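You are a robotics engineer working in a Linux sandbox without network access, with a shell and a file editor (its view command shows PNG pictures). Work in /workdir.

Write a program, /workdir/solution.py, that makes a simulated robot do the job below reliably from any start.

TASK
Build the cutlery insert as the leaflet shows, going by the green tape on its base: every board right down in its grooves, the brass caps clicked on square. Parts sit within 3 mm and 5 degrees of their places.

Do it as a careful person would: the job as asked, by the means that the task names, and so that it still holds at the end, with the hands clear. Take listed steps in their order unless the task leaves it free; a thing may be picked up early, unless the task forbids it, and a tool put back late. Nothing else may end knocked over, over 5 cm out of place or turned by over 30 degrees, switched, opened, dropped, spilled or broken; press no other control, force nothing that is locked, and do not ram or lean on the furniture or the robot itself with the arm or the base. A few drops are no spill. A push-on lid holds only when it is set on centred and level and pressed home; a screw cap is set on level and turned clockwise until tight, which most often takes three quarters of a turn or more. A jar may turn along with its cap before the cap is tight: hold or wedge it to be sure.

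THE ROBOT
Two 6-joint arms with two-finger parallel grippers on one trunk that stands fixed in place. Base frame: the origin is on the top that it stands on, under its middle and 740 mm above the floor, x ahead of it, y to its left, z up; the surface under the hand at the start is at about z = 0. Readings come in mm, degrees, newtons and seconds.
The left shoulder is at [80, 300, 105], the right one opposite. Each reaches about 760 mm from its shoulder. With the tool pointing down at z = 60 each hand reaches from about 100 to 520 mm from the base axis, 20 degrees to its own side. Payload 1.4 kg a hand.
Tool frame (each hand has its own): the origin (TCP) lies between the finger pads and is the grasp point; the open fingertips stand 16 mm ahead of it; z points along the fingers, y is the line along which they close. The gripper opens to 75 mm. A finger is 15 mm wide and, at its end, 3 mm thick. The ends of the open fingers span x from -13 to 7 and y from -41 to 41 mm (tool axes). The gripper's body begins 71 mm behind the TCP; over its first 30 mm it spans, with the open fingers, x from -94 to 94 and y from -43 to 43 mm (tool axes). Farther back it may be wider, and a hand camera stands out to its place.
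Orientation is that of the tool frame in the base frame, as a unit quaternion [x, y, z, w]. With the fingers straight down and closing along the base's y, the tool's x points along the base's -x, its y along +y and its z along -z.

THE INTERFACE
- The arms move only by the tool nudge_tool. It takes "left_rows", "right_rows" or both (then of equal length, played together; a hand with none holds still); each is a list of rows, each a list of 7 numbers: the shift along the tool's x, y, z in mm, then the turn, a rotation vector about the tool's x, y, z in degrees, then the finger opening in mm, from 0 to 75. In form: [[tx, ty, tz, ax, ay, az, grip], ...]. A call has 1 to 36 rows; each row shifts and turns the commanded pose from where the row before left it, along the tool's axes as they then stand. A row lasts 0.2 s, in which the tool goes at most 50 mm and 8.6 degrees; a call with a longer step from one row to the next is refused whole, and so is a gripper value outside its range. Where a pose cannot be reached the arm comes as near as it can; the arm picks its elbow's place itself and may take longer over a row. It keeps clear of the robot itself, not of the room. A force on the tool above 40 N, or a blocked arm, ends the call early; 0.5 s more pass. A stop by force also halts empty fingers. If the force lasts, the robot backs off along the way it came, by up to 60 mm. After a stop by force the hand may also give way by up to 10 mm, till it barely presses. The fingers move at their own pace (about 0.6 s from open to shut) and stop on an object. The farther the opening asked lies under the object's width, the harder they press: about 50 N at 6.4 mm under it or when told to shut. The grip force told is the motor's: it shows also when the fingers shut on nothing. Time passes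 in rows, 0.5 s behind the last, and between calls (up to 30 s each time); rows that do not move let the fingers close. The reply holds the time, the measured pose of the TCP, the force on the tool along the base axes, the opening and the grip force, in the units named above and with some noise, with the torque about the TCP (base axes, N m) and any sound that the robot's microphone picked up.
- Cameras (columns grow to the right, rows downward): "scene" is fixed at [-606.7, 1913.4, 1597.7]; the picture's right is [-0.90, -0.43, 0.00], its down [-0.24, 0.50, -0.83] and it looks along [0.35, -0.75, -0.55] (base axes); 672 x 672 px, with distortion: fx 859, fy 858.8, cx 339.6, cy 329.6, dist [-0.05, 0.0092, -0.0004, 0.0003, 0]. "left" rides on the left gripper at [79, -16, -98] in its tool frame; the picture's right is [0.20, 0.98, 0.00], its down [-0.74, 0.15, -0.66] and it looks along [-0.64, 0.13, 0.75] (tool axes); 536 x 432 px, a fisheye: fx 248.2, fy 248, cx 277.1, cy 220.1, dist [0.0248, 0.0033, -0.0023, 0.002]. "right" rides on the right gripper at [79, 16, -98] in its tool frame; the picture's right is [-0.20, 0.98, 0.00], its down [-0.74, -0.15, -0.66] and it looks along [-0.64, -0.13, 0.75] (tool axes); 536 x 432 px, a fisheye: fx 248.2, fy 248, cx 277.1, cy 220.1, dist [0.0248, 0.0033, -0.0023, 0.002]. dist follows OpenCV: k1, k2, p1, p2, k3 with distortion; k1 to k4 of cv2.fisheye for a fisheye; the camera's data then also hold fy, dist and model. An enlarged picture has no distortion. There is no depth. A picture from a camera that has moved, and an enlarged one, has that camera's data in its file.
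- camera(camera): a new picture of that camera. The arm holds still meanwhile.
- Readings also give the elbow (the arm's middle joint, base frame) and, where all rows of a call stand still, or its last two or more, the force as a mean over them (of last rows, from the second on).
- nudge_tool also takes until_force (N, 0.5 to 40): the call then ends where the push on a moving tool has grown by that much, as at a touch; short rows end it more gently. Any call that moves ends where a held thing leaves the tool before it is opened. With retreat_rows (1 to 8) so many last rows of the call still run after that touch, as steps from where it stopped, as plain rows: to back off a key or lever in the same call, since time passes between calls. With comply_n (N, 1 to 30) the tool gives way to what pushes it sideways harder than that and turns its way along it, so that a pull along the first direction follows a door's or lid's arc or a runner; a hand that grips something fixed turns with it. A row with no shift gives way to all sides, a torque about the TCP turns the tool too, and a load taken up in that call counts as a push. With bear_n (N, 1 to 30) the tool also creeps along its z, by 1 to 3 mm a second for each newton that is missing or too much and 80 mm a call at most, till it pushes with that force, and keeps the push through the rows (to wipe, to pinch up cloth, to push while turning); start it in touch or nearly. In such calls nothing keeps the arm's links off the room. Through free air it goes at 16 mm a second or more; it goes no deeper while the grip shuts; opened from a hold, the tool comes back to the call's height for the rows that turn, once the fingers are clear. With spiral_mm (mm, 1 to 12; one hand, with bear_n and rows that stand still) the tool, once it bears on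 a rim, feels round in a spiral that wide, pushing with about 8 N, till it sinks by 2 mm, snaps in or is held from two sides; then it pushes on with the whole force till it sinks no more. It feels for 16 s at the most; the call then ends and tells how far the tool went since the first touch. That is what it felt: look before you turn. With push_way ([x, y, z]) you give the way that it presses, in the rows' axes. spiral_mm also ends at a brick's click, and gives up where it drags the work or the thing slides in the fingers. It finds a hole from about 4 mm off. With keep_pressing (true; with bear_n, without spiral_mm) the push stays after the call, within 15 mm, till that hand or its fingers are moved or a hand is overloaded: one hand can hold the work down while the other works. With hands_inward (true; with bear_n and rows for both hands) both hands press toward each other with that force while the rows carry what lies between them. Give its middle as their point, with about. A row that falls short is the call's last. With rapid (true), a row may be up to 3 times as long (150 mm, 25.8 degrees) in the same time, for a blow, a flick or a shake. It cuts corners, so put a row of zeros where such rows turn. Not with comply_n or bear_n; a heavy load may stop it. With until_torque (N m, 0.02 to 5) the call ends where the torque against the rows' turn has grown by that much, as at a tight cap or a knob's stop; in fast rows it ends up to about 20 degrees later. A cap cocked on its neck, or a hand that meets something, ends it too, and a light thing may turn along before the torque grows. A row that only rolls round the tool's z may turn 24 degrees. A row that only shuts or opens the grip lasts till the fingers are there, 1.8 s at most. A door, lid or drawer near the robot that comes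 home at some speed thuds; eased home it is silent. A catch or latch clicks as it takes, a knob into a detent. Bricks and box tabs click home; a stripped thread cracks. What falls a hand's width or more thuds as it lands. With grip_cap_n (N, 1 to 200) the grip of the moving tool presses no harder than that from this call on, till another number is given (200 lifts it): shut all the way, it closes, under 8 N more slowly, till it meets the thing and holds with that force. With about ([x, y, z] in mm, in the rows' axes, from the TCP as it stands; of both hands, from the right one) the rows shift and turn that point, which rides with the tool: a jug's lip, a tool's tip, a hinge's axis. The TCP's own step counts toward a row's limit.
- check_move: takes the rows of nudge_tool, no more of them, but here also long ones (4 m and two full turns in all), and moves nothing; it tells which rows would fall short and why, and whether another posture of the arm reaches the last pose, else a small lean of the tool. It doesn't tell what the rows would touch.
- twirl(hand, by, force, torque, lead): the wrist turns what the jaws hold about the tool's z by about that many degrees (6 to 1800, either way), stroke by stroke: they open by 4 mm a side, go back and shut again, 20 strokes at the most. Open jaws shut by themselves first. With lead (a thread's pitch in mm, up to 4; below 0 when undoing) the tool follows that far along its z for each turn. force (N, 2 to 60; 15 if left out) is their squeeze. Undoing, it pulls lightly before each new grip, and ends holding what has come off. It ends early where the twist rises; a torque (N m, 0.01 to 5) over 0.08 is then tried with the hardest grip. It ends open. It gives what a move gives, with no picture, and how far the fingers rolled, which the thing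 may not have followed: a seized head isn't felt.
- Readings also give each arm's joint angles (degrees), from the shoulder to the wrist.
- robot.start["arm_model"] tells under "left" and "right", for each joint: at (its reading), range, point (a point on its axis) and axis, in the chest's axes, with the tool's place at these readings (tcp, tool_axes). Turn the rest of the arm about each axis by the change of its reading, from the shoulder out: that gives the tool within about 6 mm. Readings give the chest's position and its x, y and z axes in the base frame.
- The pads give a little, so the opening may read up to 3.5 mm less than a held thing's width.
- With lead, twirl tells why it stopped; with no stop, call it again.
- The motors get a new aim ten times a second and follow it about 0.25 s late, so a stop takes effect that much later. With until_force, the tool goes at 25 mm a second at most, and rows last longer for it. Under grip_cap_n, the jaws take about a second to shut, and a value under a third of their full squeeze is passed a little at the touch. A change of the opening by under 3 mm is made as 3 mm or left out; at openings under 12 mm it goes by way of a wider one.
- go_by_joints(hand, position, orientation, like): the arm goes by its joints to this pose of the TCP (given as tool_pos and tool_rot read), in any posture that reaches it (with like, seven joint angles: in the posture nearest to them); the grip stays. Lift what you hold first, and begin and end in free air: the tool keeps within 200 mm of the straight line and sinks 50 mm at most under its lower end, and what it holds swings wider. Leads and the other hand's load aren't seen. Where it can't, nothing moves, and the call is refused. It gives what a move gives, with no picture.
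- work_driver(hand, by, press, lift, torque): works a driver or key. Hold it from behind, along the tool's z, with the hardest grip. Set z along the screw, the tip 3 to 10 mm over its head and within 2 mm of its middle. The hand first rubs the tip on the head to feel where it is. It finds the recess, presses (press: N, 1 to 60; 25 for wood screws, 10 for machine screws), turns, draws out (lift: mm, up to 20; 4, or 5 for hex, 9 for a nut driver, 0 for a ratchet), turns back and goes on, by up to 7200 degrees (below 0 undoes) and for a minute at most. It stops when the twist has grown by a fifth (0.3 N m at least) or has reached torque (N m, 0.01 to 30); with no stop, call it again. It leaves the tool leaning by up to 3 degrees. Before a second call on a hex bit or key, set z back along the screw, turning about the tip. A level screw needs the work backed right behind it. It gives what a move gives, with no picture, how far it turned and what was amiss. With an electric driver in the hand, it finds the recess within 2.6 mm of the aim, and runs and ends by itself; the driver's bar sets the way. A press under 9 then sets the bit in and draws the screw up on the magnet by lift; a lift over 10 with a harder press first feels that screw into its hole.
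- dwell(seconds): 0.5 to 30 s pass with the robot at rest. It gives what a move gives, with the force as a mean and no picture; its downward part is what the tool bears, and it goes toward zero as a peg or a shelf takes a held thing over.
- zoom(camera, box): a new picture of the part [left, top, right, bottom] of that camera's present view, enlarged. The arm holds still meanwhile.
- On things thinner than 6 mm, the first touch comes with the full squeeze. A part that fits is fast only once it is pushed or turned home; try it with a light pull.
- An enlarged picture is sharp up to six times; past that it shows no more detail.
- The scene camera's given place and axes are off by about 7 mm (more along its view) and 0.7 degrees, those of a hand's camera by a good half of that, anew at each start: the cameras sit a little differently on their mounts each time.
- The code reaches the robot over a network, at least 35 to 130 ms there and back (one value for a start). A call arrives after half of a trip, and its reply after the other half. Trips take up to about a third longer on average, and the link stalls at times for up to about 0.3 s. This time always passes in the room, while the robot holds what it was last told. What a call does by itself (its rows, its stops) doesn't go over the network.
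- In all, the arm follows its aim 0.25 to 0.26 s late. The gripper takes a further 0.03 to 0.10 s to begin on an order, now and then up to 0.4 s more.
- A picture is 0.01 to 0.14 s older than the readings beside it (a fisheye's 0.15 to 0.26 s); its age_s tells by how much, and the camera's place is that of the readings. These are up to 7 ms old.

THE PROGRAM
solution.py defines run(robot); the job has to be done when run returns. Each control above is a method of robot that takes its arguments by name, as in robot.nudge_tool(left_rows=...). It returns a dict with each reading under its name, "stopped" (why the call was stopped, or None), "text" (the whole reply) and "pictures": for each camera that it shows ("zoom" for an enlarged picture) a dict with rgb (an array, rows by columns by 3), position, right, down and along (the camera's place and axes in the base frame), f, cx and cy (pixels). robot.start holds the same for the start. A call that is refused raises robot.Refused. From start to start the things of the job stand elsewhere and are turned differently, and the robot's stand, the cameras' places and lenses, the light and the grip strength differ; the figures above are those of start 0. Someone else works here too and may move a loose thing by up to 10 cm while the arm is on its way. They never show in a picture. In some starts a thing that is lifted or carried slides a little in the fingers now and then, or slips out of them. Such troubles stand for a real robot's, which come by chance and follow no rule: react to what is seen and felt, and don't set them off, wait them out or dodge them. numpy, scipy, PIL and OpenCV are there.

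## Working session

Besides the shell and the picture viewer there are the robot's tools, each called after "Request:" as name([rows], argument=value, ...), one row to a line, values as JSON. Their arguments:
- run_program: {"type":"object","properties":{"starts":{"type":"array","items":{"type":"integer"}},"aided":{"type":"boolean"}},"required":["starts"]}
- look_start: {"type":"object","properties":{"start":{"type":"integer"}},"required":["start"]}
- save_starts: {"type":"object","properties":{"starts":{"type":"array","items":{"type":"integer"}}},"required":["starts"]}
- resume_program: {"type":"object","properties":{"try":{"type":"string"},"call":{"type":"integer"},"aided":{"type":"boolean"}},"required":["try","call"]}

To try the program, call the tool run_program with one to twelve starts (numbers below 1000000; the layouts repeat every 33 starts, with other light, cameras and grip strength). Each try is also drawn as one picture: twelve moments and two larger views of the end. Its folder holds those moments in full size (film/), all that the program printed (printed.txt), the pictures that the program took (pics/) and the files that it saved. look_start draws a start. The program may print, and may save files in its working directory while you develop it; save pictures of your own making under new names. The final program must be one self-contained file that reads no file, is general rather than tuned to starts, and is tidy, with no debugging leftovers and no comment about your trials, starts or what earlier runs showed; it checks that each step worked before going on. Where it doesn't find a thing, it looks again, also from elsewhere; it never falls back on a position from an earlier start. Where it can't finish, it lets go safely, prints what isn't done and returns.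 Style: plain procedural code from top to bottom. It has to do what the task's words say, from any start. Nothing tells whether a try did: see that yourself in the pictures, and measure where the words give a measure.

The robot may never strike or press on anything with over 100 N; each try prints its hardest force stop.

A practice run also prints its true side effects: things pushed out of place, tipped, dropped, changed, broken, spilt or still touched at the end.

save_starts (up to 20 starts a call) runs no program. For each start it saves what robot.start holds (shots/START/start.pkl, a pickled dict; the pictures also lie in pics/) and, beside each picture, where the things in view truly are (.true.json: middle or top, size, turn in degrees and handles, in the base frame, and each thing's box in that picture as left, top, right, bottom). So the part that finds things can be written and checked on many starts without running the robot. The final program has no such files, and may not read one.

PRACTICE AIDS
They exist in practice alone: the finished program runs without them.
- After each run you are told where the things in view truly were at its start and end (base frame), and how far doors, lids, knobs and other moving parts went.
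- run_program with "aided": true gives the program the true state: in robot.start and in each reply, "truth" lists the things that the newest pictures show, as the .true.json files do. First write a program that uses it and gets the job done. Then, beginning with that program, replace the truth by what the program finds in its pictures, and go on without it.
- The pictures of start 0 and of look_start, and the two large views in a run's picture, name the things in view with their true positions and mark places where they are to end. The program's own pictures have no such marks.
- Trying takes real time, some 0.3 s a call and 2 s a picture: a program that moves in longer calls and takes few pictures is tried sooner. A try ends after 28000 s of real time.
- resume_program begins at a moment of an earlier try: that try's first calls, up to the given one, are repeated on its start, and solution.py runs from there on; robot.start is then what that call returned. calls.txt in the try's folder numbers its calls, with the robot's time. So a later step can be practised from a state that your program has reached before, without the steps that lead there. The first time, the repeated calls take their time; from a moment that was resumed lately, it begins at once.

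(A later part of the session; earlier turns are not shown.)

Request:
run_program(starts=[38,43])

```text
start 38: the program ran to its end; ended at 751 s after 457 calls; force stops 0; side effects: none; picture: runs/034_start38/film.png
truly, at the start (base frame, mm): long oak wall middle [365.0, 312.0, 29.0], turned 0.0 degrees; short oak wall middle [320.0, 398.0, 29.0], turned 0.0 degrees; long oak wall middle [365.0, 355.0, 29.0], turned 0.0 degrees; short oak wall middle [320.0, 441.0, 29.0], turned 0.0 degrees; walnut divider middle [413.0, 559.0, 23.0], turned -31.0 degrees; walnut divider middle [95.0, -50.0, 23.0], turned 89.0 degrees; walnut divider middle [370.0, -474.0, 23.0], turned 6.0 degrees; beech slat middle [210.0, -345.0, 27.0], turned -90.0 degrees; beech slat middle [254.0, -345.0, 27.0], turned -90.0 degrees; beech slat middle [298.0, -345.0, 27.0], turned -90.0 degrees; beech slat middle [342.0, -345.0, 27.0], turned -90.0 degrees; beech slat middle [386.0, -345.0, 27.0], turned -90.0 degrees; beech slat middle [430.0, -345.0, 27.0], turned -90.0 degrees; beech slat middle [474.0, -345.0, 27.0], turned -90.0 degrees; brass corner cap middle [499.0, 456.0, 6.0], turned 72.0 degrees; brass corner cap middle [639.0, 412.0, 6.0], turned -144.0 degrees
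truly, at the end (base frame, mm): long oak wall middle [468.0, 50.0, 33.0], turned 90.0 degrees; short oak wall middle [340.0, 238.0, 33.0], turned -180.0 degrees; long oak wall middle [212.0, 50.0, 33.0], turned -90.0 degrees; short oak wall middle [340.0, -138.0, 33.0], turned 0.0 degrees; walnut divider middle [339.0, 50.0, 31.0], turned -180.0 degrees; walnut divider middle [95.0, -50.0, 23.0], turned 89.0 degrees; walnut divider middle [339.0, -44.0, 31.0], turned 0.0 degrees; beech slat middle [210.0, -345.0, 27.0], turned -90.0 degrees; beech slat middle [254.0, -345.0, 27.0], turned -90.0 degrees; beech slat middle [298.0, -345.0, 27.0], turned -90.0 degrees; beech slat middle [342.0, -345.0, 27.0], turned -90.0 degrees; beech slat middle [386.0, -345.0, 27.0], turned -90.0 degrees; beech slat middle [430.0, -345.0, 27.0], turned -90.0 degrees; beech slat middle [474.0, -345.0, 27.0], turned -90.0 degrees; brass corner cap middle [499.0, 456.0, 6.0], turned 72.0 degrees; brass corner cap middle [639.0, 412.0, 6.0], turned -144.0 degrees
there is no room for the left hand where it is to go
there is no room for the left hand where it is to go
there is no room for the left hand where it is to go
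there is no room for the left hand where it is to go
there is no room for the left hand where it is to go
there is no room for the left hand where it is to go
there is no room for the left hand where it is to go
there is no room for the left hand where it is to go
there is no room for the left hand where it is to go
there is no room for the left hand where it is to go
there is no room for the left hand where it is to go
there is no room for the left hand where it is to go
there is no room for the left hand where it is to go
there is no room for the left hand where it is to go
there is no room for the left hand where it is to go
there is no room for the left hand where it is to go
there is no room for the left hand where it is to go
there is no room for the left hand where it is to go
there is no room for the left hand where it is to go
there is no room for the left hand where it is to go
there is no room for the left hand where it is to go
there is no room for the left hand where it is to go
there is no room for the left hand where it is to go
there is no room for the left hand where it is to go
there is no room for the left hand where it is to go
there is no room for the left hand where it is to go
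there is no room for the left hand where it is to go
there is no room for the left hand where it is to go
there is no room for the left hand where it is to go
there is no room for the left hand where it is to go
there is no room for the left hand where it is to go
giving up
not fitted: 1 x divider, 7 x slat, 4 x cap

start 43: the program ran to its end; ended at 1728 s after 1144 calls; force stops 0; side effects: none; picture: runs/034_start43/film.png
truly, at the start (base frame, mm): long oak wall middle [365.0, 312.0, 29.0], turned 0.0 degrees; short oak wall middle [320.0, 398.0, 29.0], turned 0.0 degrees; long oak wall middle [365.0, 355.0, 29.0], turned 0.0 degrees; short oak wall middle [320.0, 441.0, 29.0], turned 0.0 degrees; walnut divider middle [265.0, 554.0, 23.0], turned -9.0 degrees; walnut divider middle [285.0, -212.0, 27.0], turned 179.0 degrees; walnut divider middle [226.0, -176.0, 23.0], turned -178.0 degrees; beech slat middle [210.0, -345.0, 27.0], turned -90.0 degrees; beech slat middle [254.0, -345.0, 27.0], turned -90.0 degrees; beech slat middle [298.0, -345.0, 27.0], turned -90.0 degrees; beech slat middle [342.0, -345.0, 27.0], turned -90.0 degrees; beech slat middle [386.0, -345.0, 27.0], turned -90.0 degrees; beech slat middle [430.0, -345.0, 27.0], turned -90.0 degrees; beech slat middle [474.0, -345.0, 27.0], turned -90.0 degrees; brass corner cap middle [572.0, 399.0, 6.0], turned -17.0 degrees; brass corner cap middle [579.0, 495.0, 6.0], turned 75.0 degrees
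truly, at the end (base frame, mm): long oak wall middle [468.0, 50.0, 33.0], turned 90.0 degrees; short oak wall middle [340.0, -138.0, 33.0], turned 0.0 degrees; long oak wall middle [212.0, 50.0, 33.0], turned -90.0 degrees; short oak wall middle [341.0, 238.0, 33.0], turned 180.0 degrees; walnut divider middle [340.0, 144.0, 31.0], turned 0.0 degrees; walnut divider middle [339.0, 50.0, 31.0], turned 180.0 degrees; walnut divider middle [340.0, -43.0, 31.0], turned 180.0 degrees; beech slat middle [401.0, 191.0, 31.0], turned 90.0 degrees; beech slat middle [400.0, -91.0, 31.0], turned 90.0 degrees; beech slat middle [280.0, 3.0, 31.0], turned 90.0 degrees; beech slat middle [340.0, -91.0, 31.0], turned 90.0 degrees; beech slat middle [400.0, 96.0, 31.0], turned 89.0 degrees; beech slat middle [280.0, -90.0, 31.0], turned 90.0 degrees; beech slat middle [400.0, 3.0, 31.0], turned 90.0 degrees; brass corner cap middle [468.0, 238.0, 65.0], turned 1.0 degrees; brass corner cap middle [212.0, 238.0, 65.0], turned -3.0 degrees
a long wall stands otherwise than was planned for
a long wall stands otherwise than was planned for
there is no room for the left hand where it is to go
there is no room for the left hand where it is to go
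a cap is not where it was
the fingers did not shut on a cap
the fingers did not shut on a cap
the fingers did not shut on a cap
the fingers did not shut on a cap
a cap is no longer to be seen below the fingers
a cap has turned too far in the fingers
the insert is built
```

View /workdir/runs/034_start38/film.png

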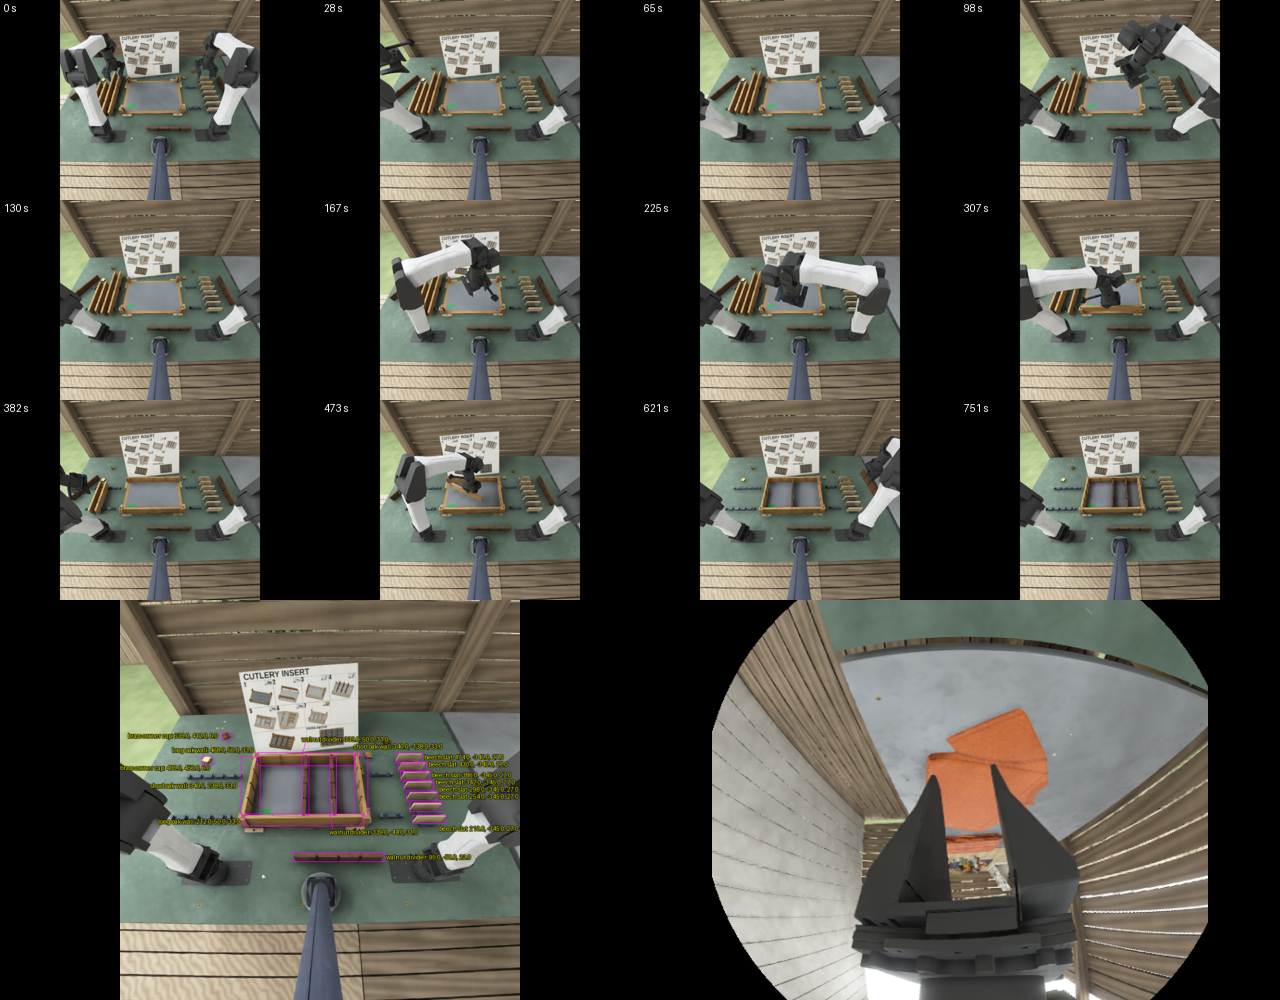

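```bash
cd /workdir; cat src/40_motion.py; cat dev.py; cat sol_full.py; ls runs/034_start43 runs/034_start43/pics | head -20
```

```text
# ---------------------------------------------------------------- moving

REST = np.array([-80.0, -10, 85, 80, 90, 0])
FRICTION = np.array([0.17, 0.22, 0.15, 0.25, 0.38, 0.3])     # degrees by which the joints trail their command
DITHER = np.outer((2.2, -1.8, 1.4, -1, 0.6, -0.3, 0), FRICTION * (1, 1, -1.5, 1, 1, 1))


def move(hand, aims, opening=None):
    """Plays commanded poses, one a row, and then some rows at rest."""
    W.opening[hand] = W.opening[hand] if opening is None else float(opening)
    rows = []
    for aim in aims:
        step = untwist(inv(W.aim[hand]) @ aim)
        count = int(max(norm(step[:3]) / 45, norm(step[3:]) / 8)) + 1
        poses = [between(W.aim[hand], aim, k / count) for k in range(count + 1)]
        rows += [untwist(inv(A) @ B).tolist() + [W.opening[hand]] for A, B in zip(poses, poses[1:])]
        W.aim[hand] = aim
    rows += [[0.0] * 6 + [W.opening[hand]]] * (2 if aims else 4)
    for first in range(0, len(rows), 36):
        W.reading = W.robot.nudge_tool(**{hand + "_rows": rows[first:first + 36]})
        W.heard += W.reading["text"].partition("heard:")[2]
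        if W.reading["stopped"] or "out of reach" in W.reading["text"]:
            LOG("STOP", W.reading["stopped"], [line for line in W.reading["text"].split("\n") if "reach" in line], joints(hand), tool(hand)[:3, 3], W.reading["text"].partition("heard:")[2], W.reading[hand + "_opening"])
            W.aim[hand], W.lag[hand] = read_pose(hand), np.zeros(6)
            raise Trouble(W.reading["stopped"] or "the %s hand's aim is out of reach" % hand)


def command(hand, q):
    """The commanded pose at which the joints come to rest at q."""
    return forward(hand, np.clip(q + W.lag[hand], JOINT_LOW + [1, 1, -6, 0.4, 1, 0.4], JOINT_HIGH - 0.4))


def aim_for(hand, T):
    return command(hand, joints_for(hand, T))


def note_lag(hand, T):
    """In free air, after a dither about T: learns how far the joints sag, or finds the command anew if it has strayed."""
    astray = untwist(inv(W.aim[hand]) @ read_pose(hand))
    if norm(astray[:3]) > 16 or norm(astray[3:]) > 3.5:
        LOG("ASTRAY", astray)
        W.lag[hand] = np.zeros(6)
        return anchor(hand, T)
    W.lag[hand] = 0.4 * W.lag[hand] + 0.6 * np.clip(inverse(hand, W.aim[hand]) - inverse(hand, read_pose(hand)), -2, 2)


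def through(hand, poses):
    """Commanded poses that take the hand through these poses, each a little ahead for the joints' friction."""
    aims, last, lead = [], joints(hand), np.zeros(6)
    for T in poses:
        q = joints_for(hand, T)
        lead = np.clip(lead + 2 * (q - last), -FRICTION, FRICTION)
        aims.append(command(hand, q + lead))
        last = q
    return aims


def line(A, B, step):
    """Poses along the straight way from A to B."""
    way = untwist(inv(A) @ B)
    count = int(max(norm(way[:3]) / step, norm(way[3:]) / 4)) + 1
    return [between(A, B, k / count) for k in range(1, count + 1)]


def straight(hand, T, step):
    return through(hand, line(tool(hand), T, step))


def dither(hand, T):
    """Commanded poses that sway ever less about T, so that the joints' friction leaves the hand right there."""
    q = joints_for(hand, T)
    return [command(hand, q + sway) for sway in DITHER]


def settle(hand, T):
    move(hand, straight(hand, T, 15) + dither(hand, T))
    note_lag(hand, T)


def joint_line(knots):
    """Joint angles along the knots, in steps of one row, slower at both ends."""
    lengths = np.r_[0, np.cumsum([max(np.abs(b - a) / (3.5, 3.5, 4, 6, 6, 7)) + 1e-6 for a, b in zip(knots, knots[1:])])]
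    shares = np.linspace(0, 1, int(1.25 * lengths[-1]) + 3)
    shares = shares - 0.08 * np.sin(2 * np.pi * shares)
    return np.array([np.interp(shares * lengths[-1], lengths, angles) for angles in np.transpose(knots)]).T


def route(hand, T):
    """Joint angles of a free way to T: the direct one, or a raised one."""
    start, end = joints(hand), np.clip(joints_for(hand, T), JOINT_LOW, JOINT_HIGH)
    solids = obstacles(hand)
    balls = gripper_balls(W.opening[hand])
    if W.held[hand]:
        balls = np.vstack([balls, part_balls(W.held[hand].kind, W.held[hand].pose)])

    def room(q):
        return gap(np.vstack([placed(balls, tool_at(hand, q)), arm_balls(hand, q)[2:]]), solids)

    def raised(q, by):
        return np.clip(q - [0, by, 0, 0, 0, 0], JOINT_LOW, JOINT_HIGH)

    def spare(path):
        """The least room beyond what is wanted; less is wanted near an end that is tight itself."""
        places = np.array([tool_at(hand, q)[:3, 3] for q in path])
        wanted = np.minimum(*(free - 4 + 0.25 * norm(places - places[i], axis=1) for i, free in ends))
        return (np.array([room(q) for q in path]) - np.minimum(wanted, 25)).min()

    ends = (0, room(start)), (-1, room(end))
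    if ends[1][1] < -4:
        raise Trouble("there is no room for the %s hand where it is to go" % hand)
    ways = [[raised(start, by), raised(end, by)] for by in (0, 4, 8, 13, 20)]
    for upper, elbow in ((0, 90), (-20, 110), (15, 65), (-30, 90)):
        folded = [np.array([q[0], upper, elbow, 70, 90, q[5]]) for q in (start, end)]
        ways += [[raised(start, 8), via, raised(end, 8)] for via in (np.mean(folded, 0), *folded)]
        ways.append([raised(start, 8), *folded, raised(end, 8)])
    tried = []
    for way in ways:
        path = joint_line([start, *way, end])
        tried.append((spare(path), path))
        if tried[-1][0] >= 0:
            break
    least, path = max(tried, key=lambda each: each[0])
    LOG("route", hand, len(tried), least, len(path), start, end) if len(tried) > 4 else None
    if least < -15:
        raise Trouble("no free way for the %s hand" % hand)
    return path[1:]


def travel(hand, T, opening=None, exact=False):
    """Goes through free air to T, or as near as the joints allow."""
    aims = [command(hand, q) for q in route(hand, T)] + (dither(hand, T) if exact else [])
    move(hand, aims, opening)
    if exact:
        note_lag(hand, T)


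def meets_body(hand, aim):
    """Asks the robot whether its own body would keep the arm from this commanded pose."""
    above = np.clip(inverse(hand, shift(z=50) @ aim), JOINT_LOW, JOINT_HIGH)
    poses = [W.aim[hand], *(forward(hand, q) for q in np.linspace(joints(hand), above, 12)[1:]), aim]
    rows = [untwist(inv(A) @ B).tolist() + [48.0] for A, B in itertools.pairwise(poses)]
    return "robot's body" in W.robot.check_move(**{hand + "_rows": rows})["text"]


def rest_pose(hand):
    return tool_at(hand, REST)


def use(hand):
    """Makes room for this hand by sending the other one to its rest."""
    other = other_hand(hand)
    if np.abs(joints(other) - REST).max() > 5:
        travel(other, rest_pose(other))


def anchor(hand, T):
    """Goes to a pose by the joints, which makes the commanded pose known."""
    aim = aim_for(hand, T)
    W.reading = W.robot.go_by_joints(hand=hand, position=aim[:3, 3].tolist(),
                                     orientation=Rotation.from_matrix(aim[:3, :3]).as_quat().tolist())
    W.aim[hand] = aim


def setup(robot):
    W.robot, W.reading, W.lens = robot, robot.start, robot.start["pictures"]
    W.heard, W.mishaps, W.lost_at, W.watch, W.seen = "", 0, None, None, None
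    W.state, W.chance = np.zeros(27), np.random.default_rng(0)
    W.doubt = np.diag(np.square([40, 40, 5] + 2 * [1, 1, 1, 2.5, 2.5, 2.5, 4, 4, 4, 0.5, 0.5, 0.5]))
    W.base_known, W.parts, W.fixtures, W.leaflet, W.tint = False, [], [], [], {}
    W.shoulder, W.mount, W.camera, W.aim, W.lag, W.opening, W.held = {}, {}, {}, {}, {}, {}, {}
    for hand in SIDE:
        model = robot.start["arm_model"][hand]
        W.shoulder[hand] = np.add(robot.start["chest position"], [*model["point"][0][:2], model["point"][1][2]])
        W.mount[hand] = inv(read_pose(hand)) @ given_camera(robot.start["pictures"][hand])
        W.camera[hand], W.aim[hand] = W.mount[hand], read_pose(hand)
        W.lag[hand], W.opening[hand], W.held[hand] = np.zeros(6), 75.0, None
    W.body, W.jammed = stacked(body()), {}
"""development helpers: logging and overlays"""
import numpy as np, cv2, pickle, os, time
import main as M
np.set_printoptions(precision=2,suppress=True,linewidth=220)
N=[0];T0=time.time();SAVE=[True]
def overlay(view,scene,others=()):
    im=np.ascontiguousarray(view.rgb[...,::-1]).copy()
    if scene:
        e=M.visible_edges(view,list(scene),list(others))
        for p in e.pixels: cv2.circle(im,(int(p[0]*8),int(p[1]*8)),5,(0,0,255),-1,cv2.LINE_AA,3)
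    return im
def fmt(a):
    if isinstance(a,M.SimpleNamespace) and hasattr(a,'share'): return 'share %.2f n %.0f sd %s'%(a.share,a.count,np.sqrt(np.abs(np.diag(a.cov))))
    if isinstance(a,float): return '%.2f'%a
    return str(a).replace('np.float64','').replace('np.float32','')
def LOG(*a,views=None,scene=None,others=(),mark=None):
    tag=''
    if views and SAVE[0]:
        N[0]+=1;os.makedirs('ov',exist_ok=True);tag='[%03d]'%N[0]
        im=np.hstack([cv2.resize(overlay(v,scene,others),(536,536),interpolation=cv2.INTER_AREA) for v in views])
        if mark is not None: cv2.circle(im,(int(mark[0]),int(mark[1])),5,(0,0,255),-1)
        cv2.imwrite('ov/%03d.jpg'%N[0],im,[cv2.IMWRITE_JPEG_QUALITY,88])
    with open('log.txt','a') as f: print('%.0f'%M.W.reading.get('t',0),tag,*[fmt(x) for x in a],file=f)
M.LOG=LOG
CALLS=[0];LAST=[];TRUTH={}
class Counted:
    def __init__(s,r): s.r=r;s.start=r.start;s.Refused=r.Refused
    def __getattr__(s,n):
        f=getattr(s.r,n)
        def g(**k):
            CALLS[0]+=1;r=f(**k)
            for t in r.get('truth') or []: TRUTH[(t['name'],tuple(t['centre']))]=t
            if r.get('truth') and n=='zoom': LAST[:]=r['truth']
            return r
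        return g
def CHECKPOINT():
    os.makedirs('ck',exist_ok=True)
    d={k:v for k,v in vars(M.W).items() if k not in('robot',)}
    d['reading']={k:v for k,v in d['reading'].items() if k not in('pictures',)}
    pickle.dump(d,open('ck/%04d.pkl'%CALLS[0],'wb'));LOG('checkpoint',CALLS[0],'real %.0f'%(time.time()-T0))
def old():
    W=M.W;[vars(p).setdefault('sideways',False) for p in W.parts]
    if W.leaflet and isinstance(W.leaflet[0],tuple):
        B=M.inv(M.base_pose());W.leaflet=[B@W.leaflet[0][1]]
        W.fixtures=[(B@M.inv(way),np.r_[-half,half]) for way,half in W.fixtures]
def restore(robot,path):
    vars(M.W).update(pickle.load(open(path,'rb')));M.W.body=M.stacked(M.body());vars(M.W).setdefault('jammed',{});[vars(p).setdefault('refusals',0) for p in M.W.parts];old();M.W.robot=Counted(robot);CALLS[0]=int(os.path.basename(path)[:4])
M.CHECKPOINT=CHECKPOINT

def DUMP(views,name='survey.pkl'):
    d={k:v for k,v in vars(M.W).items() if k not in(('robot','lens','bare','bench') if name.startswith('look') else ('robot',))}
    d['reading']={k:v for k,v in d['reading'].items() if k not in('pictures',)}
    os.makedirs('dump',exist_ok=True)
    pickle.dump((views,list(LAST if name.startswith('look') else TRUTH.values()),d),open('dump/'+name,'wb'))
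M.DUMP=DUMP

def status(hand, text, T):
    W=M.W
    LOG(text, M.untwist(M.inv(T) @ M.tool(hand)), "F", np.array(W.reading[hand + "_contact_force"]), W.reading[hand + "_opening"], W.reading["text"].partition("heard:")[2])
M.status=status

NAME={'long wall':'long oak wall','short wall':'short oak wall','divider':'walnut divider','slat':'beech slat','cap':'brass corner cap'}
def TRUE(part):
    W=M.W;c=[t for t in LAST if t['name']==NAME[part.kind]]
    if not c: return '-'
    p=M.pose_of(part)[:3,3];t=min(c,key=lambda t:M.norm(p[:2]-t['centre'][:2]))
    return '%s y%s t%s'%([int(x) for x in t['centre']],t['yaw'],t['tilt']) if M.norm(p[:2]-t['centre'][:2])<30 else '-'
M.TRUE=TRUE

def pointing(x, y, z, yaw, pitch=0.0, roll=0.0):
    return M.upright(x, y, z, yaw) @ M.turn(y=180 - pitch) @ M.turn(x=roll)
import sys; sys.path.insert(0,'/workdir')
import main, dev
main.PATIENCE=10
dev.SAVE[0]=False
_b=main.build
def build():
    dev.SAVE[0]=True; _b()
main.build=build
def run(robot):
    main.run(dev.Counted(robot))
runs/034_start43:
calls.txt
film
film.png
pics
printed.txt
solution.py

runs/034_start43/pics:
000_left.json
000_left.png
000_right.json
000_right.png
000_scene.json
000_scene.png
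009_zoom.json
009_zoom.png
011_zoom.json
011_zoom.png
014_zoom.json
```

```bash
cd /workdir; ls -t /tmp/*.py | head -40; grep -l choose_move /tmp/*.py; head -c 1200 runs/034_start43/calls.txt; echo; cat src/55_find.py
```

```text
/tmp/f4.py
/tmp/e1.py
/tmp/f3.py
/tmp/f2.py
/tmp/f1.py
/tmp/e2.py
/tmp/ends.py
/tmp/d18.py
/tmp/zs.py
/tmp/d17.py
/tmp/c2.py
/tmp/s3.py
/tmp/s2.py
/tmp/s1.py
/tmp/c1.py
/tmp/c3.py
/tmp/dry.py
/tmp/h3.py
/tmp/h2.py
/tmp/h1.py
/tmp/e.py
/tmp/v.py
/tmp/b1.py
/tmp/t9.py
/tmp/t6.py
/tmp/t8.py
/tmp/b2.py
/tmp/p1.py
/tmp/t7.py
/tmp/t5.py
/tmp/t4.py
/tmp/t3.py
/tmp/t2.py
/tmp/t1.py
/tmp/sv.py
/tmp/k.py
/tmp/leaf.py
/tmp/m.py
/tmp/dry.py
/tmp/e.py
1 7.0 s nudge_tool
2 7.8 s go_by_joints
3 14.8 s nudge_tool
4 15.5 s go_by_joints
5 20.5 s nudge_tool
6 20.6 s zoom
7 24.2 s nudge_tool
8 24.2 s zoom
9 27.8 s nudge_tool
10 27.8 s zoom
11 31.4 s nudge_tool
12 31.5 s zoom
13 35.1 s nudge_tool
14 35.1 s zoom
15 43.0 s nudge_tool
16 45.1 s nudge_tool
17 45.1 s zoom
18 48.8 s nudge_tool
19 48.8 s zoom
20 52.4 s nudge_tool
21 52.4 s zoom
22 56.0 s nudge_tool
23 56.1 s zoom
24 59.7 s nudge_tool
25 59.7 s zoom
26 63.3 s nudge_tool
27 63.4 s zoom
28 68.0 s nudge_tool
29 73.0 s nudge_tool
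30 73.0 s zoom
31 76.6 s nudge_tool
32 76.7 s zoom
33 80.3 s nudge_tool
34 80.3 s zoom
35 83.9 s nudge_tool
36 84.0 s zoom
37 87.6 s nudge_tool
38 87.6 s zoom
39 95.4 s nudge_tool
40 97.6 s nudge_tool
41 97.6 s zoom
42 101.2 s nudge_tool
43 101.3 s zoom
44 104.9 s nudge_tool
45 104.9 s zoom
46 108.5 s nudge_tool
47 108.6 s zoom
48 112.2 s nudge_tool
49 112.2 s zoom
50 115.8 s nudge_tool
51 115.8 s zoom
52 126.6 s nudge_tool
53 134.4 s nudge_tool
54 135.9 s nudge_tool
55 136.0 s zoom
56 139.0 s nudge_tool
57 139.0 s zoom
58 142.0 s nudge_tool
59 142.1 s zoom
60 147.0 s nudge_tool
61 147.0 s zoom
62 152.5 s nudge_tool
63 152.5 s zoom
64 157.1 s nudge_tool
65


# ---------------------------------------------------------------- finding things

CELL = 2.0
GRID = np.stack(np.meshgrid(np.arange(-150, 850, CELL), np.arange(-1000, 1000, CELL)), axis=-1)
TAPE_PLACE = (-85, 141, FLOOR)
HUES = {OAK: (0.15, 0.48), WALNUT: (0.48, 1.0), BEECH: (-9, 0.5), BRASS: (-9, 0.3)}
FELT_PROBES = np.array([(x * (122 + out), y * (182 + out), FLOOR, -np.sign(out)) for out in (-20, -7, 7, 20)
                        for x, y in itertools.product(np.linspace(-1, 1, 9), repeat=2) if max(abs(x), abs(y)) == 1])


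def tints(view):
    """Log brightness, redness and blueness of a picture. The grey gripper tells the camera's colour cast."""
    logs = np.log(cv2.GaussianBlur(view.rgb.astype(np.float32), (0, 0), 1) + 5)
    if view.hand not in W.tint:
        grey = logs[ndimage.binary_erosion(view.gripper, iterations=8)]
        W.tint[view.hand] = np.median(grey - grey[:, 1:2], axis=0)
    red, green, blue = np.moveaxis(logs - W.tint[view.hand], 2, 0)
    return green, red - green, blue - green


def materials(view):
    """Masks of a picture: the bench's mat, and wood or brass."""
    light, red, blue = tints(view)
    mat = (np.abs(red + 0.15) < 0.09) & (np.abs(blue + 0.09) < 0.09) & (light > 3.4)
    warm = ((red > 0.02) & (red - blue > 0.15) | (red > -0.1) & (blue < -0.3)) & (light > 3.1) | (light > 5.45)
    return mat & ~warm, warm, light


def felt_match(view, poses):
    """How well the outline of the felt lies on the picture, for each of these poses of the base."""
    _, red, blue = tints(view)
    felt = (blue > 0.02) & (np.abs(red + 0.06) < 0.1)
    pixels = project(view, np.array([apply(T, FELT_PROBES[:, :3]) for T in poses]))
    cells = np.clip(pixels, 0, len(felt) - 1).astype(int)
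    return (np.where(felt[cells[..., 1], cells[..., 0]], 1, -1) * FELT_PROBES[:, 3] * in_view(view, pixels)).mean(1)


def base_by_tape(view):
    """The best match and pose of a base whose tape is a green patch of this picture."""
    _, red, blue = tints(view)
    labels, _ = ndimage.label((red < -0.45) & (blue < -0.3) & view.free)
    sizes = np.bincount(labels.ravel())[1:]
    poses = []
    for patch in np.argsort(-sizes)[:4]:
        ray = rays(view, np.argwhere(labels == patch + 1).mean(0)[None, ::-1])[0]
        if sizes[patch] > 25 and ray[2] < -0.2:
            tape = view.pose[:3, 3] + ray * (FLOOR - view.pose[2, 3]) / ray[2]
            poses += [upright(*tape, yaw) @ inv(shift(*TAPE_PLACE)) for yaw in range(0, 360, 3)]
    matches = felt_match(view, poses) if poses else [0]
    return max(matches), poses[np.argmax(matches)] if poses else None


def from_above(view, layer, z):
    """A layer of a picture laid out on the grid at height z, NaN where it is not seen."""
    lens = np.array([[view.f, 0, view.centre[0]], [0, view.f, view.centre[1]], [0, 0, 1]])
    H = lens @ (inv(view.pose) @ shift(*GRID[0, 0], z))[:3, [0, 1, 3]] * [CELL, CELL, 1]
    laid = cv2.warpPerspective(np.where(view.free, layer, np.nan).astype(np.float32), H, GRID.shape[1::-1],
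                               flags=cv2.WARP_INVERSE_MAP | cv2.INTER_NEAREST, borderValue=np.nan)
    depth = H[2, 0] * np.arange(GRID.shape[1]) + H[2, 1] * np.arange(GRID.shape[0])[:, None] + H[2, 2]
    laid[(depth < 40) | (depth > 650)] = np.nan
    return laid


def sight(camera, points):
    """From 0 to 1 for each point: how well a camera at this pose sees it in its wide window, clear of the fingers."""
    local = apply(inv(camera), points)
    x, y = (local[:, :2] / np.maximum(local[:, 2:], 1)).T
    return ((np.abs(x) < 0.95) & (y > -1.15) & (y < -0.1)) * np.minimum(1, (300 / norm(local, axis=1)) ** 2)


def find_base(views):
    """Finds the base by its tape, and calibrates with all the pictures that show it."""
    match, T = max((base_by_tape(view) for view in views), key=lambda each: each[0])
    if match < 0.4:
        return False
    W.state[:3] = *T[:2, 3], heading(T)
    outline = apply(T, FELT_PROBES[:, :3])
    for view in sorted(views, key=lambda view: -sight(view.pose, outline).mean()):
        if sight(view.pose, outline).mean() > 0.1 and see_base(refresh([view])) is not None:
            W.base_known = True
    return W.base_known


def carve(views):
    """Maps of the bench: where it lies bare, and where the nearest pictures agree on wood or brass, high and low."""
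    bare, tall = np.full((2, *GRID.shape[:2]), np.nan, np.float32)
    low = np.zeros(bare.shape)
    layers = []
    for view in views:
        mat, warm, light = materials(view)
        warm = ndimage.maximum_filter(warm, 5)
        veil = np.zeros(warm.shape)
        for _, T in leaflet():
            cv2.fillConvexPoly(veil, outline_in(view, apply(T, CUBE * (70, 235, 175) + (50, 0, 154))), np.nan)
        veil[ndimage.maximum_filter(mat, 5) | warm & (light < 4.6)] = 0
        distance = np.hypot(norm(GRID - view.pose[:2, 3], axis=2), view.pose[2, 3]).astype(np.float32)
        layers.append((ndimage.minimum_filter(mat, 7), warm + veil, distance + from_above(view, veil, 15)))
    limit = 1.25 * np.fmin.reduce([distance for _, _, distance in layers]) + 20
    for view, (mat, warm, distance) in zip(views, layers):
        near = distance < limit
        np.fmax(bare, from_above(view, mat, 0), out=bare, where=near)
        np.fmin(tall, np.fmin(from_above(view, warm, 44), from_above(view, warm, 30)), out=tall, where=near)
        low += near * np.nan_to_num(from_above(view, warm, 9) - 0.6)
    taken = ~ndimage.minimum_filter(bare > 0, 7)
    return SimpleNamespace(bare=bare > 0, tall=ndimage.binary_dilation(tall > 0) & taken, low=(0.6 + 0.4 * (low > 0)) * taken)


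def footprint(kind, T, margin):
    """The grid cells under a thing, or within the margin of it."""
    cells = np.zeros(GRID.shape[:2], np.uint8)
    hull = cv2.convexHull(((apply(T, corners(kind))[:, :2] - GRID[0, 0]) / CELL).round().astype(np.int32))
    cv2.fillConvexPoly(cells, hull, 1)
    return cv2.polylines(cells, [hull], True, 1, max(int(2 * margin / CELL), 1)) > 0


def under(points, layer):
    """The cells of a map that lie under these points."""
    columns, rows = np.clip((points[:, :2] - GRID[0, 0]) / CELL, 0, np.subtract(GRID.shape[1::-1], 1)).astype(int).T
    return layer[rows, columns]


def blocks(layer, length, width, yaws):
    """For each grid cell: how well a free-standing block of this outline explains the layer, and at which yaw."""
    reach = int((np.hypot(length, width) / 2 + 22) / CELL)
    y, x = np.mgrid[-reach:reach + 1, -reach:reach + 1] * CELL
    best, angle = np.zeros((2, *layer.shape), np.float32)
    left, top, wide, high = cv2.boundingRect(np.uint8(layer > 0))
    part = np.s_[max(top - 8, 0):top + high + 8, max(left - 8, 0):left + wide + 8]
    for yaw in yaws:
        along, across = np.abs(np.tensordot(turn(z=-yaw)[:2, :2], [x, y], 1)) - np.reshape([length, width], (2, 1, 1)) / 2
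        inside = (along < -2) & (across < 0)
        beside = (along < 0) & (across > 9) & (across < 17)
        beyond = (along > 9) & (along < 19) & (across < 0)
        kernel = inside / inside.sum() - 0.5 * beside / beside.sum() - 0.5 * beyond / beyond.sum()
        score = cv2.filter2D(np.float32(layer[part]), -1, np.float32(kernel), borderType=cv2.BORDER_CONSTANT)
        angle[part][score > best[part]] = yaw
        best[part] = np.maximum(best[part], score)
    return cv2.GaussianBlur(best, (0, 0), 1), angle


def best_block(score, angle, z):
    cell = np.unravel_index(score.argmax(), score.shape)
    return upright(*GRID[cell], z, angle[cell])


def best_views(views, kind, T):
    points = part_balls(kind, T)[:, :3]
    return sorted(views, key=lambda view: -sight(view.pose, points).mean())[:3]


def find_bench(views):
    """Finds the bench's top, the leaflet that stands on it and the room that is left."""
    W.leaflet = []
    W.bare = carve(views).bare
    labels, _ = ndimage.label(ndimage.binary_opening(W.bare, iterations=4))
    top = np.argwhere((labels > 0) & (np.bincount(labels.ravel()) > 6000)[labels])[:, ::-1]
    W.bench = cv2.fillConvexPoly(np.zeros(W.bare.shape, np.uint8), cv2.convexHull(top.astype(np.int32)), 1) > 0
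    W.bare &= W.bench
    covered = W.bench & ~W.bare & ~footprint("base", base_pose(), 25)
    score, angle = blocks(covered, LEAFLET_WIDTH, LEAFLET_DEPTH, range(0, 180, 4))
    lean, fits = turn(y=LEAFLET_LEAN), []
    for _ in range(4):
        T = best_block(score, angle, 0) @ turn(z=90)
        score[norm(GRID - T[:2, 3], axis=2) < 100] = 0
        T = T @ turn(z=180 * (T[:2, 0] @ T[:2, 3] < 0)) @ shift(-LEAFLET_DEPTH / 2)
        fits.append(fit(best_views(views, "leaflet", T @ lean), [("leaflet", T @ lean)], [("base", base_pose())], T,
                        doubt_of((15, 10, 1, 0.5, 2, 4)), 1.5))
    found = max(fits, key=lambda found: found.share * found.count)
    LOG("leaflet", found, found.pose[:3, 3], heading(found.pose), [round(f.share, 2) for f in fits])
    foot, half = inv(base_pose()) @ found.pose, LEAFLET_WIDTH / 2 + 2
    W.leaflet = [foot @ lean]
    W.fixtures = [(foot @ lean, (-7, -half, 0, 60, half, 315)), (foot, (60, -half, 0, LEAFLET_DEPTH + 10, half, 100)),
                  (inv(base_pose()) @ shift(GRID[W.bench][:, 0].max()), (0, -2000, 0, 500, 2000, 1500))]


def looks_like(views, kind, T):
    """Whether a part there has the right hue: little of brass's warmth is red, and most of walnut's."""
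    points = apply(T, np.outer(np.linspace(-0.35, 0.35, 15), (SIZE[kind][0], 0, 0)) - (0, 0, 3))
    samples = []
    for view in views:
        pixels = project(view, points)
        columns, rows = pixels[in_view(view, pixels)].astype(int).T
        samples += np.array(tints(view))[1:, rows, columns].T.tolist()
    red, blue = np.median(samples, axis=0) if samples else (0, 0)
    low, high = HUES[MATERIAL[kind]]
    LOG("hue", red / max(red - blue, 0.05))
    return low < red / max(red - blue, 0.05) < high


def has_twin(part, T):
    """Whether another part of this kind is known to be at T."""
    return any(other.kind == part.kind and other is not part and norm((pose_of(other) - T)[:3, 3]) < 15 for other in W.parts)


def forget(part):
    W.parts = [other for other in W.parts if other is not part]


def confirm(part, views):
    """Fits a part that the maps suggest, in each way that it might be turned. From 0 to 1: how sure it is there."""
    T = pose_of(part)
    views = best_views(views, part.kind, T)
    spread = (6, 6, 1, 0.5, 0.5, 8) if part.kind == "cap" else (5 + 3 * (part.kind == "slat"), 5, 2, 0.5, 0.5, 2)
    trials = [[see_part(part, [view], spread, T @ turn(z=yaw)) for view in views] for yaw in UNLIKE[part.kind]]
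    fits = max(trials, key=lambda fits: sum(found.quality for found in fits))
    found = max(fits, key=lambda found: found.quality * min(found.count, 80))
    again = [see_part(part, [view], (2, 2, 1, 0.5, 0.5, 1), found.pose).quality for view in views]
    LOG("confirm", part.kind, T[:2, 3], heading(T), found.pose[:3, 3], heading(found.pose), "hue 0", "q", found.quality, np.array(again))
    part.pose = inv(base_pose()) @ upright(*found.pose[:3, 3], heading(found.pose))
    return np.mean(sorted(again)[-2:]) * (not has_twin(part, found.pose) and looks_like(views, part.kind, found.pose))


def missing(kind):
    return sum(len(slots) for each, slots in STEPS if each == kind) - sum(part.kind == kind for part in W.parts)


def find_parts(views):
    """Adds the missing parts that these pictures show."""
    maps = carve(views)
    room = ndimage.minimum_filter(W.bench, 21) & ~footprint(*leaflet()[0], 10) & ~footprint("base", base_pose(), 20)
    for kind, T in scenery(W.parts):
        room &= ~footprint(kind, T, 10)
    for kind in (kind for kind in SIZE if missing(kind) > 0):
        length, width, height = SIZE[kind]
        if kind == "cap":
            score, angle = blocks(maps.low * room, length + 8, width + 8, (0, 30, 60))
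        else:
            score, angle = blocks(maps.tall & room, length, width, np.arange(0, 180, 600 / length))
        wanted, rated = missing(kind), []
        for _ in range(wanted + 10):
            if sum(rating > 0.6 for rating, _ in rated) == wanted or score.max() < 0.3:
                break
            T = best_block(score, angle, height + 2 * (kind != "cap"))
            LOG("candidate", kind, score.max())
            score[footprint(kind, T, 20)] = 0
            part = new_part(kind, T)
            if (rating := confirm(part, views)) > 0.4:
                W.parts.append(part)
                rated.append((rating, part))
        for rank, (_, part) in enumerate(sorted(rated, key=lambda each: -each[0])):
            if rank < wanted:
                room &= ~footprint(kind, pose_of(part), 10)
            else:
                forget(part)
```

View /workdir/runs/034_start43/film.png

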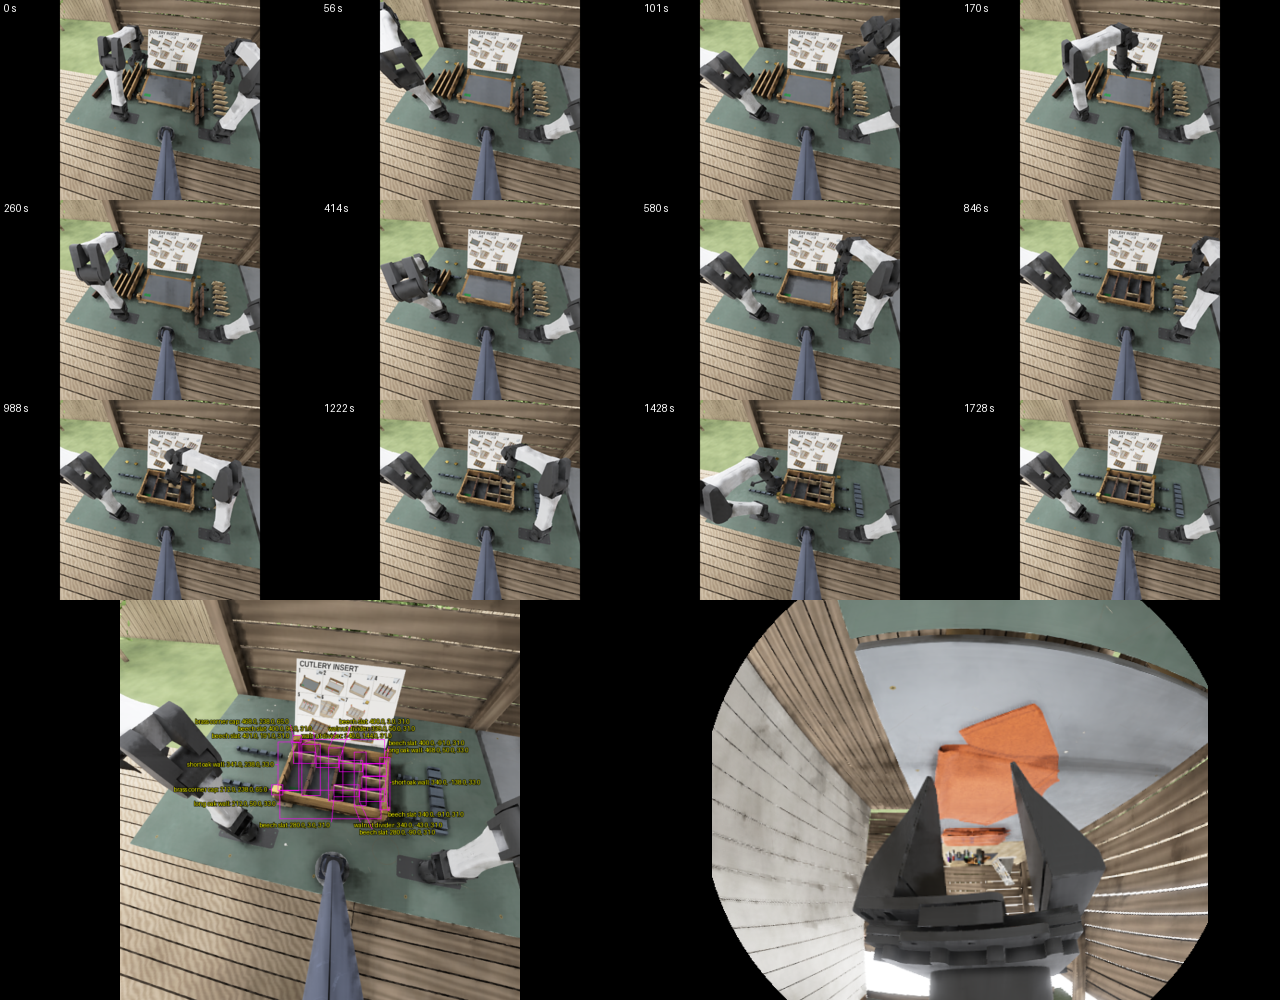

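```bash
cd /workdir; cat /tmp/dry.py; nproc; ls runs/*/dump/survey.pkl; python - <<'E'
import json,glob
for s in range(20):
    seen={}
    for f in glob.glob('shots/%d/pics/*.true.json'%s):
        d=json.load(open(f))
        for t in (d if isinstance(d,list) else d.get('things',[])):
            seen[(t['name'],tuple(t['centre']))]=t
    print(s,[(k[0].split()[-1][:3],[int(x) for x in k[1]][:3],int(t['yaw'])) for k,t in seen.items() if 'divider' in k[0] or 'cap' in k[0] or 'leaf' in k[0]])
E
```

```text
import sys; sys.path.insert(0,'/workdir')
import main,pickle,cv2,numpy as np,dev,os,time,copy
from main import *
os.makedirs('/tmp/o/d',exist_ok=True);os.chdir('/tmp/o/d');open('log.txt','w');dev.SAVE[0]=False
rng=np.random.default_rng(0)
def go(steps):
    out=[]
    for step in steps:
        kind=STEPS[step][0]
        while any(s==step for s,_ in open_slots(kind,step)):
            slots=open_slots(kind,step)
            try: plan=choose_move(kind,[STEPS[s][1][k] for s,k in slots],sum(s==step for s,_ in slots))
            except Trouble as t: return out+['FAIL %s %s'%(t,[np.round([*pose_of(p)[:2,3],heading(pose_of(p))]).tolist() for p in W.parts if p.kind==kind and not p.slot])]
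            plan.part.pose=plan.place; plan.part.parked=plan.slot is None
            if plan.slot is not None: plan.part.slot=slots[plan.slot]
            out.append(kind[:2]+plan.hand[0].upper()+('*' if plan.slot is None else '')+(str(plan.lean) if plan.lean else ''))
            if len(out)>40: return out+['LOOP']
    return out
for f in sys.argv[1:]:
    V,TR,Wd=pickle.load(open(f,'rb'))
    vars(W).update(Wd);W.reading=Wd.get("reading",{"left_opening":75});W.parts=[];W.tint=getattr(W,'tint',{});W.chance=np.random.default_rng(0)
    t=time.time();find_bench(V);find_parts(V)
    print(f.split('/')[3],{k:missing(k) for k in SIZE if missing(k)},'leaf',np.round((inv(base_pose())@W.leaflet[0][1])[:2,3]),round(heading(W.leaflet[0][1])),'caps',[np.round(p.pose[:2,3]).astype(int).tolist() for p in W.parts if p.kind=='cap'])
    print('  ',*go(range(5)),flush=True)
    keep=copy.deepcopy(W.parts)
    for k in range(4):
        W.parts=copy.deepcopy(keep)
        for p in W.parts:
            if p.kind=='cap': p.pose=p.pose@turn(z=22.5*k)
        print('    ',*go([5]),flush=True)
2
runs/021_start2/dump/survey.pkl
runs/021_start3/dump/survey.pkl
runs/022_start0/dump/survey.pkl
runs/022_start5/dump/survey.pkl
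runs/024_start3/dump/survey.pkl
runs/024_start6/dump/survey.pkl
runs/031_start17/dump/survey.pkl
runs/031_start7/dump/survey.pkl
runs/032_start19/dump/survey.pkl
runs/032_start9/dump/survey.pkl
runs/033_start0/dump/survey.pkl
runs/033_start14/dump/survey.pkl
0 [('div', [476, 375, 23], 176), ('div', [320, -412, 27], 0), ('div', [102, -555, 23], 88), ('cap', [645, 171, 6], 170), ('cap', [507, 251, 6], -67)]
1 [('div', [248, 552, 23], 150), ('div', [108, 33, 23], 75), ('div', [320, -255, 27], 0), ('cap', [492, 435, 6], -113), ('cap', [516, 523, 6], 34)]
2 [('div', [320, 484, 27], 0), ('div', [320, -212, 27], 0), ('div', [320, -255, 27], 0), ('cap', [618, 404, 6], -142), ('cap', [431, 535, 6], -57)]
3 [('div', [147, 627, 23], -1), ('div', [320, -112, 27], 0), ('div', [320, -155, 27], 0), ('cap', [594, 529, 6], -152), ('cap', [564, 614, 6], 12)]
4 [('div', [320, 584, 27], 0), ('div', [320, -112, 27], 0), ('div', [89, -19, 23], 96), ('cap', [650, 507, 6], -18), ('cap', [600, 578, 6], -117)]
5 [('div', [413, 559, 23], -31), ('div', [95, -50, 23], 89), ('div', [370, -474, 23], 6), ('cap', [499, 456, 6], 72), ('cap', [639, 412, 6], -144)]
6 [('div', [172, 760, 23], -142), ('div', [101, 7, 23], -83), ('div', [320, -55, 27], 0), ('cap', [582, 556, 6], -139), ('cap', [315, 720, 6], 150)]
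7 [('div', [263, 332, 26], -3), ('div', [320, -362, 27], 0), ('div', [320, -405, 27], 0), ('cap', [629, 190, 6], -28), ('cap', [502, 290, 6], -8)]
8 [('div', [244, 473, 23], -6), ('div', [320, -312, 27], 0), ('div', [320, -355, 27], 0), ('cap', [635, 273, 6], 14), ('cap', [577, 306, 6], -134)]
9 [('div', [418, 280, 23], -2), ('div', [102, -584, 23], -100), ('div', [320, -555, 27], 0), ('cap', [636, 44, 6], -87), ('cap', [658, 150, 6], -22)]
10 [('div', [265, 554, 23], -9), ('div', [285, -212, 27], 179), ('div', [226, -176, 23], -178), ('cap', [572, 399, 6], -17), ('cap', [579, 495, 6], 75)]
11 [('div', [239, 415, 23], -47), ('div', [320, -362, 27], 0), ('div', [320, -405, 27], 0), ('cap', [560, 290, 6], 3), ('cap', [552, 403, 6], -74)]
12 [('div', [320, 584, 27], 0), ('div', [113, -28, 23], 95), ('div', [320, -155, 27], 0), ('cap', [548, 553, 6], -148), ('cap', [359, 666, 6], 2)]
13 [('div', [254, 478, 23], 5), ('div', [320, -312, 27], 0), ('div', [320, -355, 27], 0), ('cap', [580, 337, 6], -41), ('cap', [330, 413, 6], -58)]
14 [('div', [469, 470, 23], 0), ('div', [320, -312, 27], 0), ('div', [320, -355, 27], 0), ('cap', [663, 208, 6], -133), ('cap', [503, 404, 6], -98)]
15 [('div', [264, 254, 23], 179), ('div', [257, -483, 23], 7), ('div', [123, -657, 23], 99), ('cap', [544, 173, 6], 15), ('cap', [596, 118, 6], -73)]
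16 [('div', [267, 454, 23], -139), ('div', [320, -312, 27], 0), ('div', [320, -355, 27], 0), ('cap', [632, 317, 6], 99), ('cap', [439, 523, 6], -44)]
17 [('div', [656, 160, 23], 87), ('div', [41, -525, 23], 63), ('div', [464, -730, 23], -2), ('cap', [502, 122, 6], 159), ('cap', [528, 193, 6], -23)]
18 [('div', [320, 384, 27], 0), ('div', [320, -312, 27], 0), ('div', [633, -359, 23], 77), ('cap', [619, 252, 6], 94), ('cap', [581, 383, 6], -175)]
19 [('div', [289, 777, 23], -45), ('div', [113, -39, 23], 101), ('div', [381, -275, 23], -151), ('cap', [630, 650, 6], 160), ('cap', [561, 673, 6], 3)]
```

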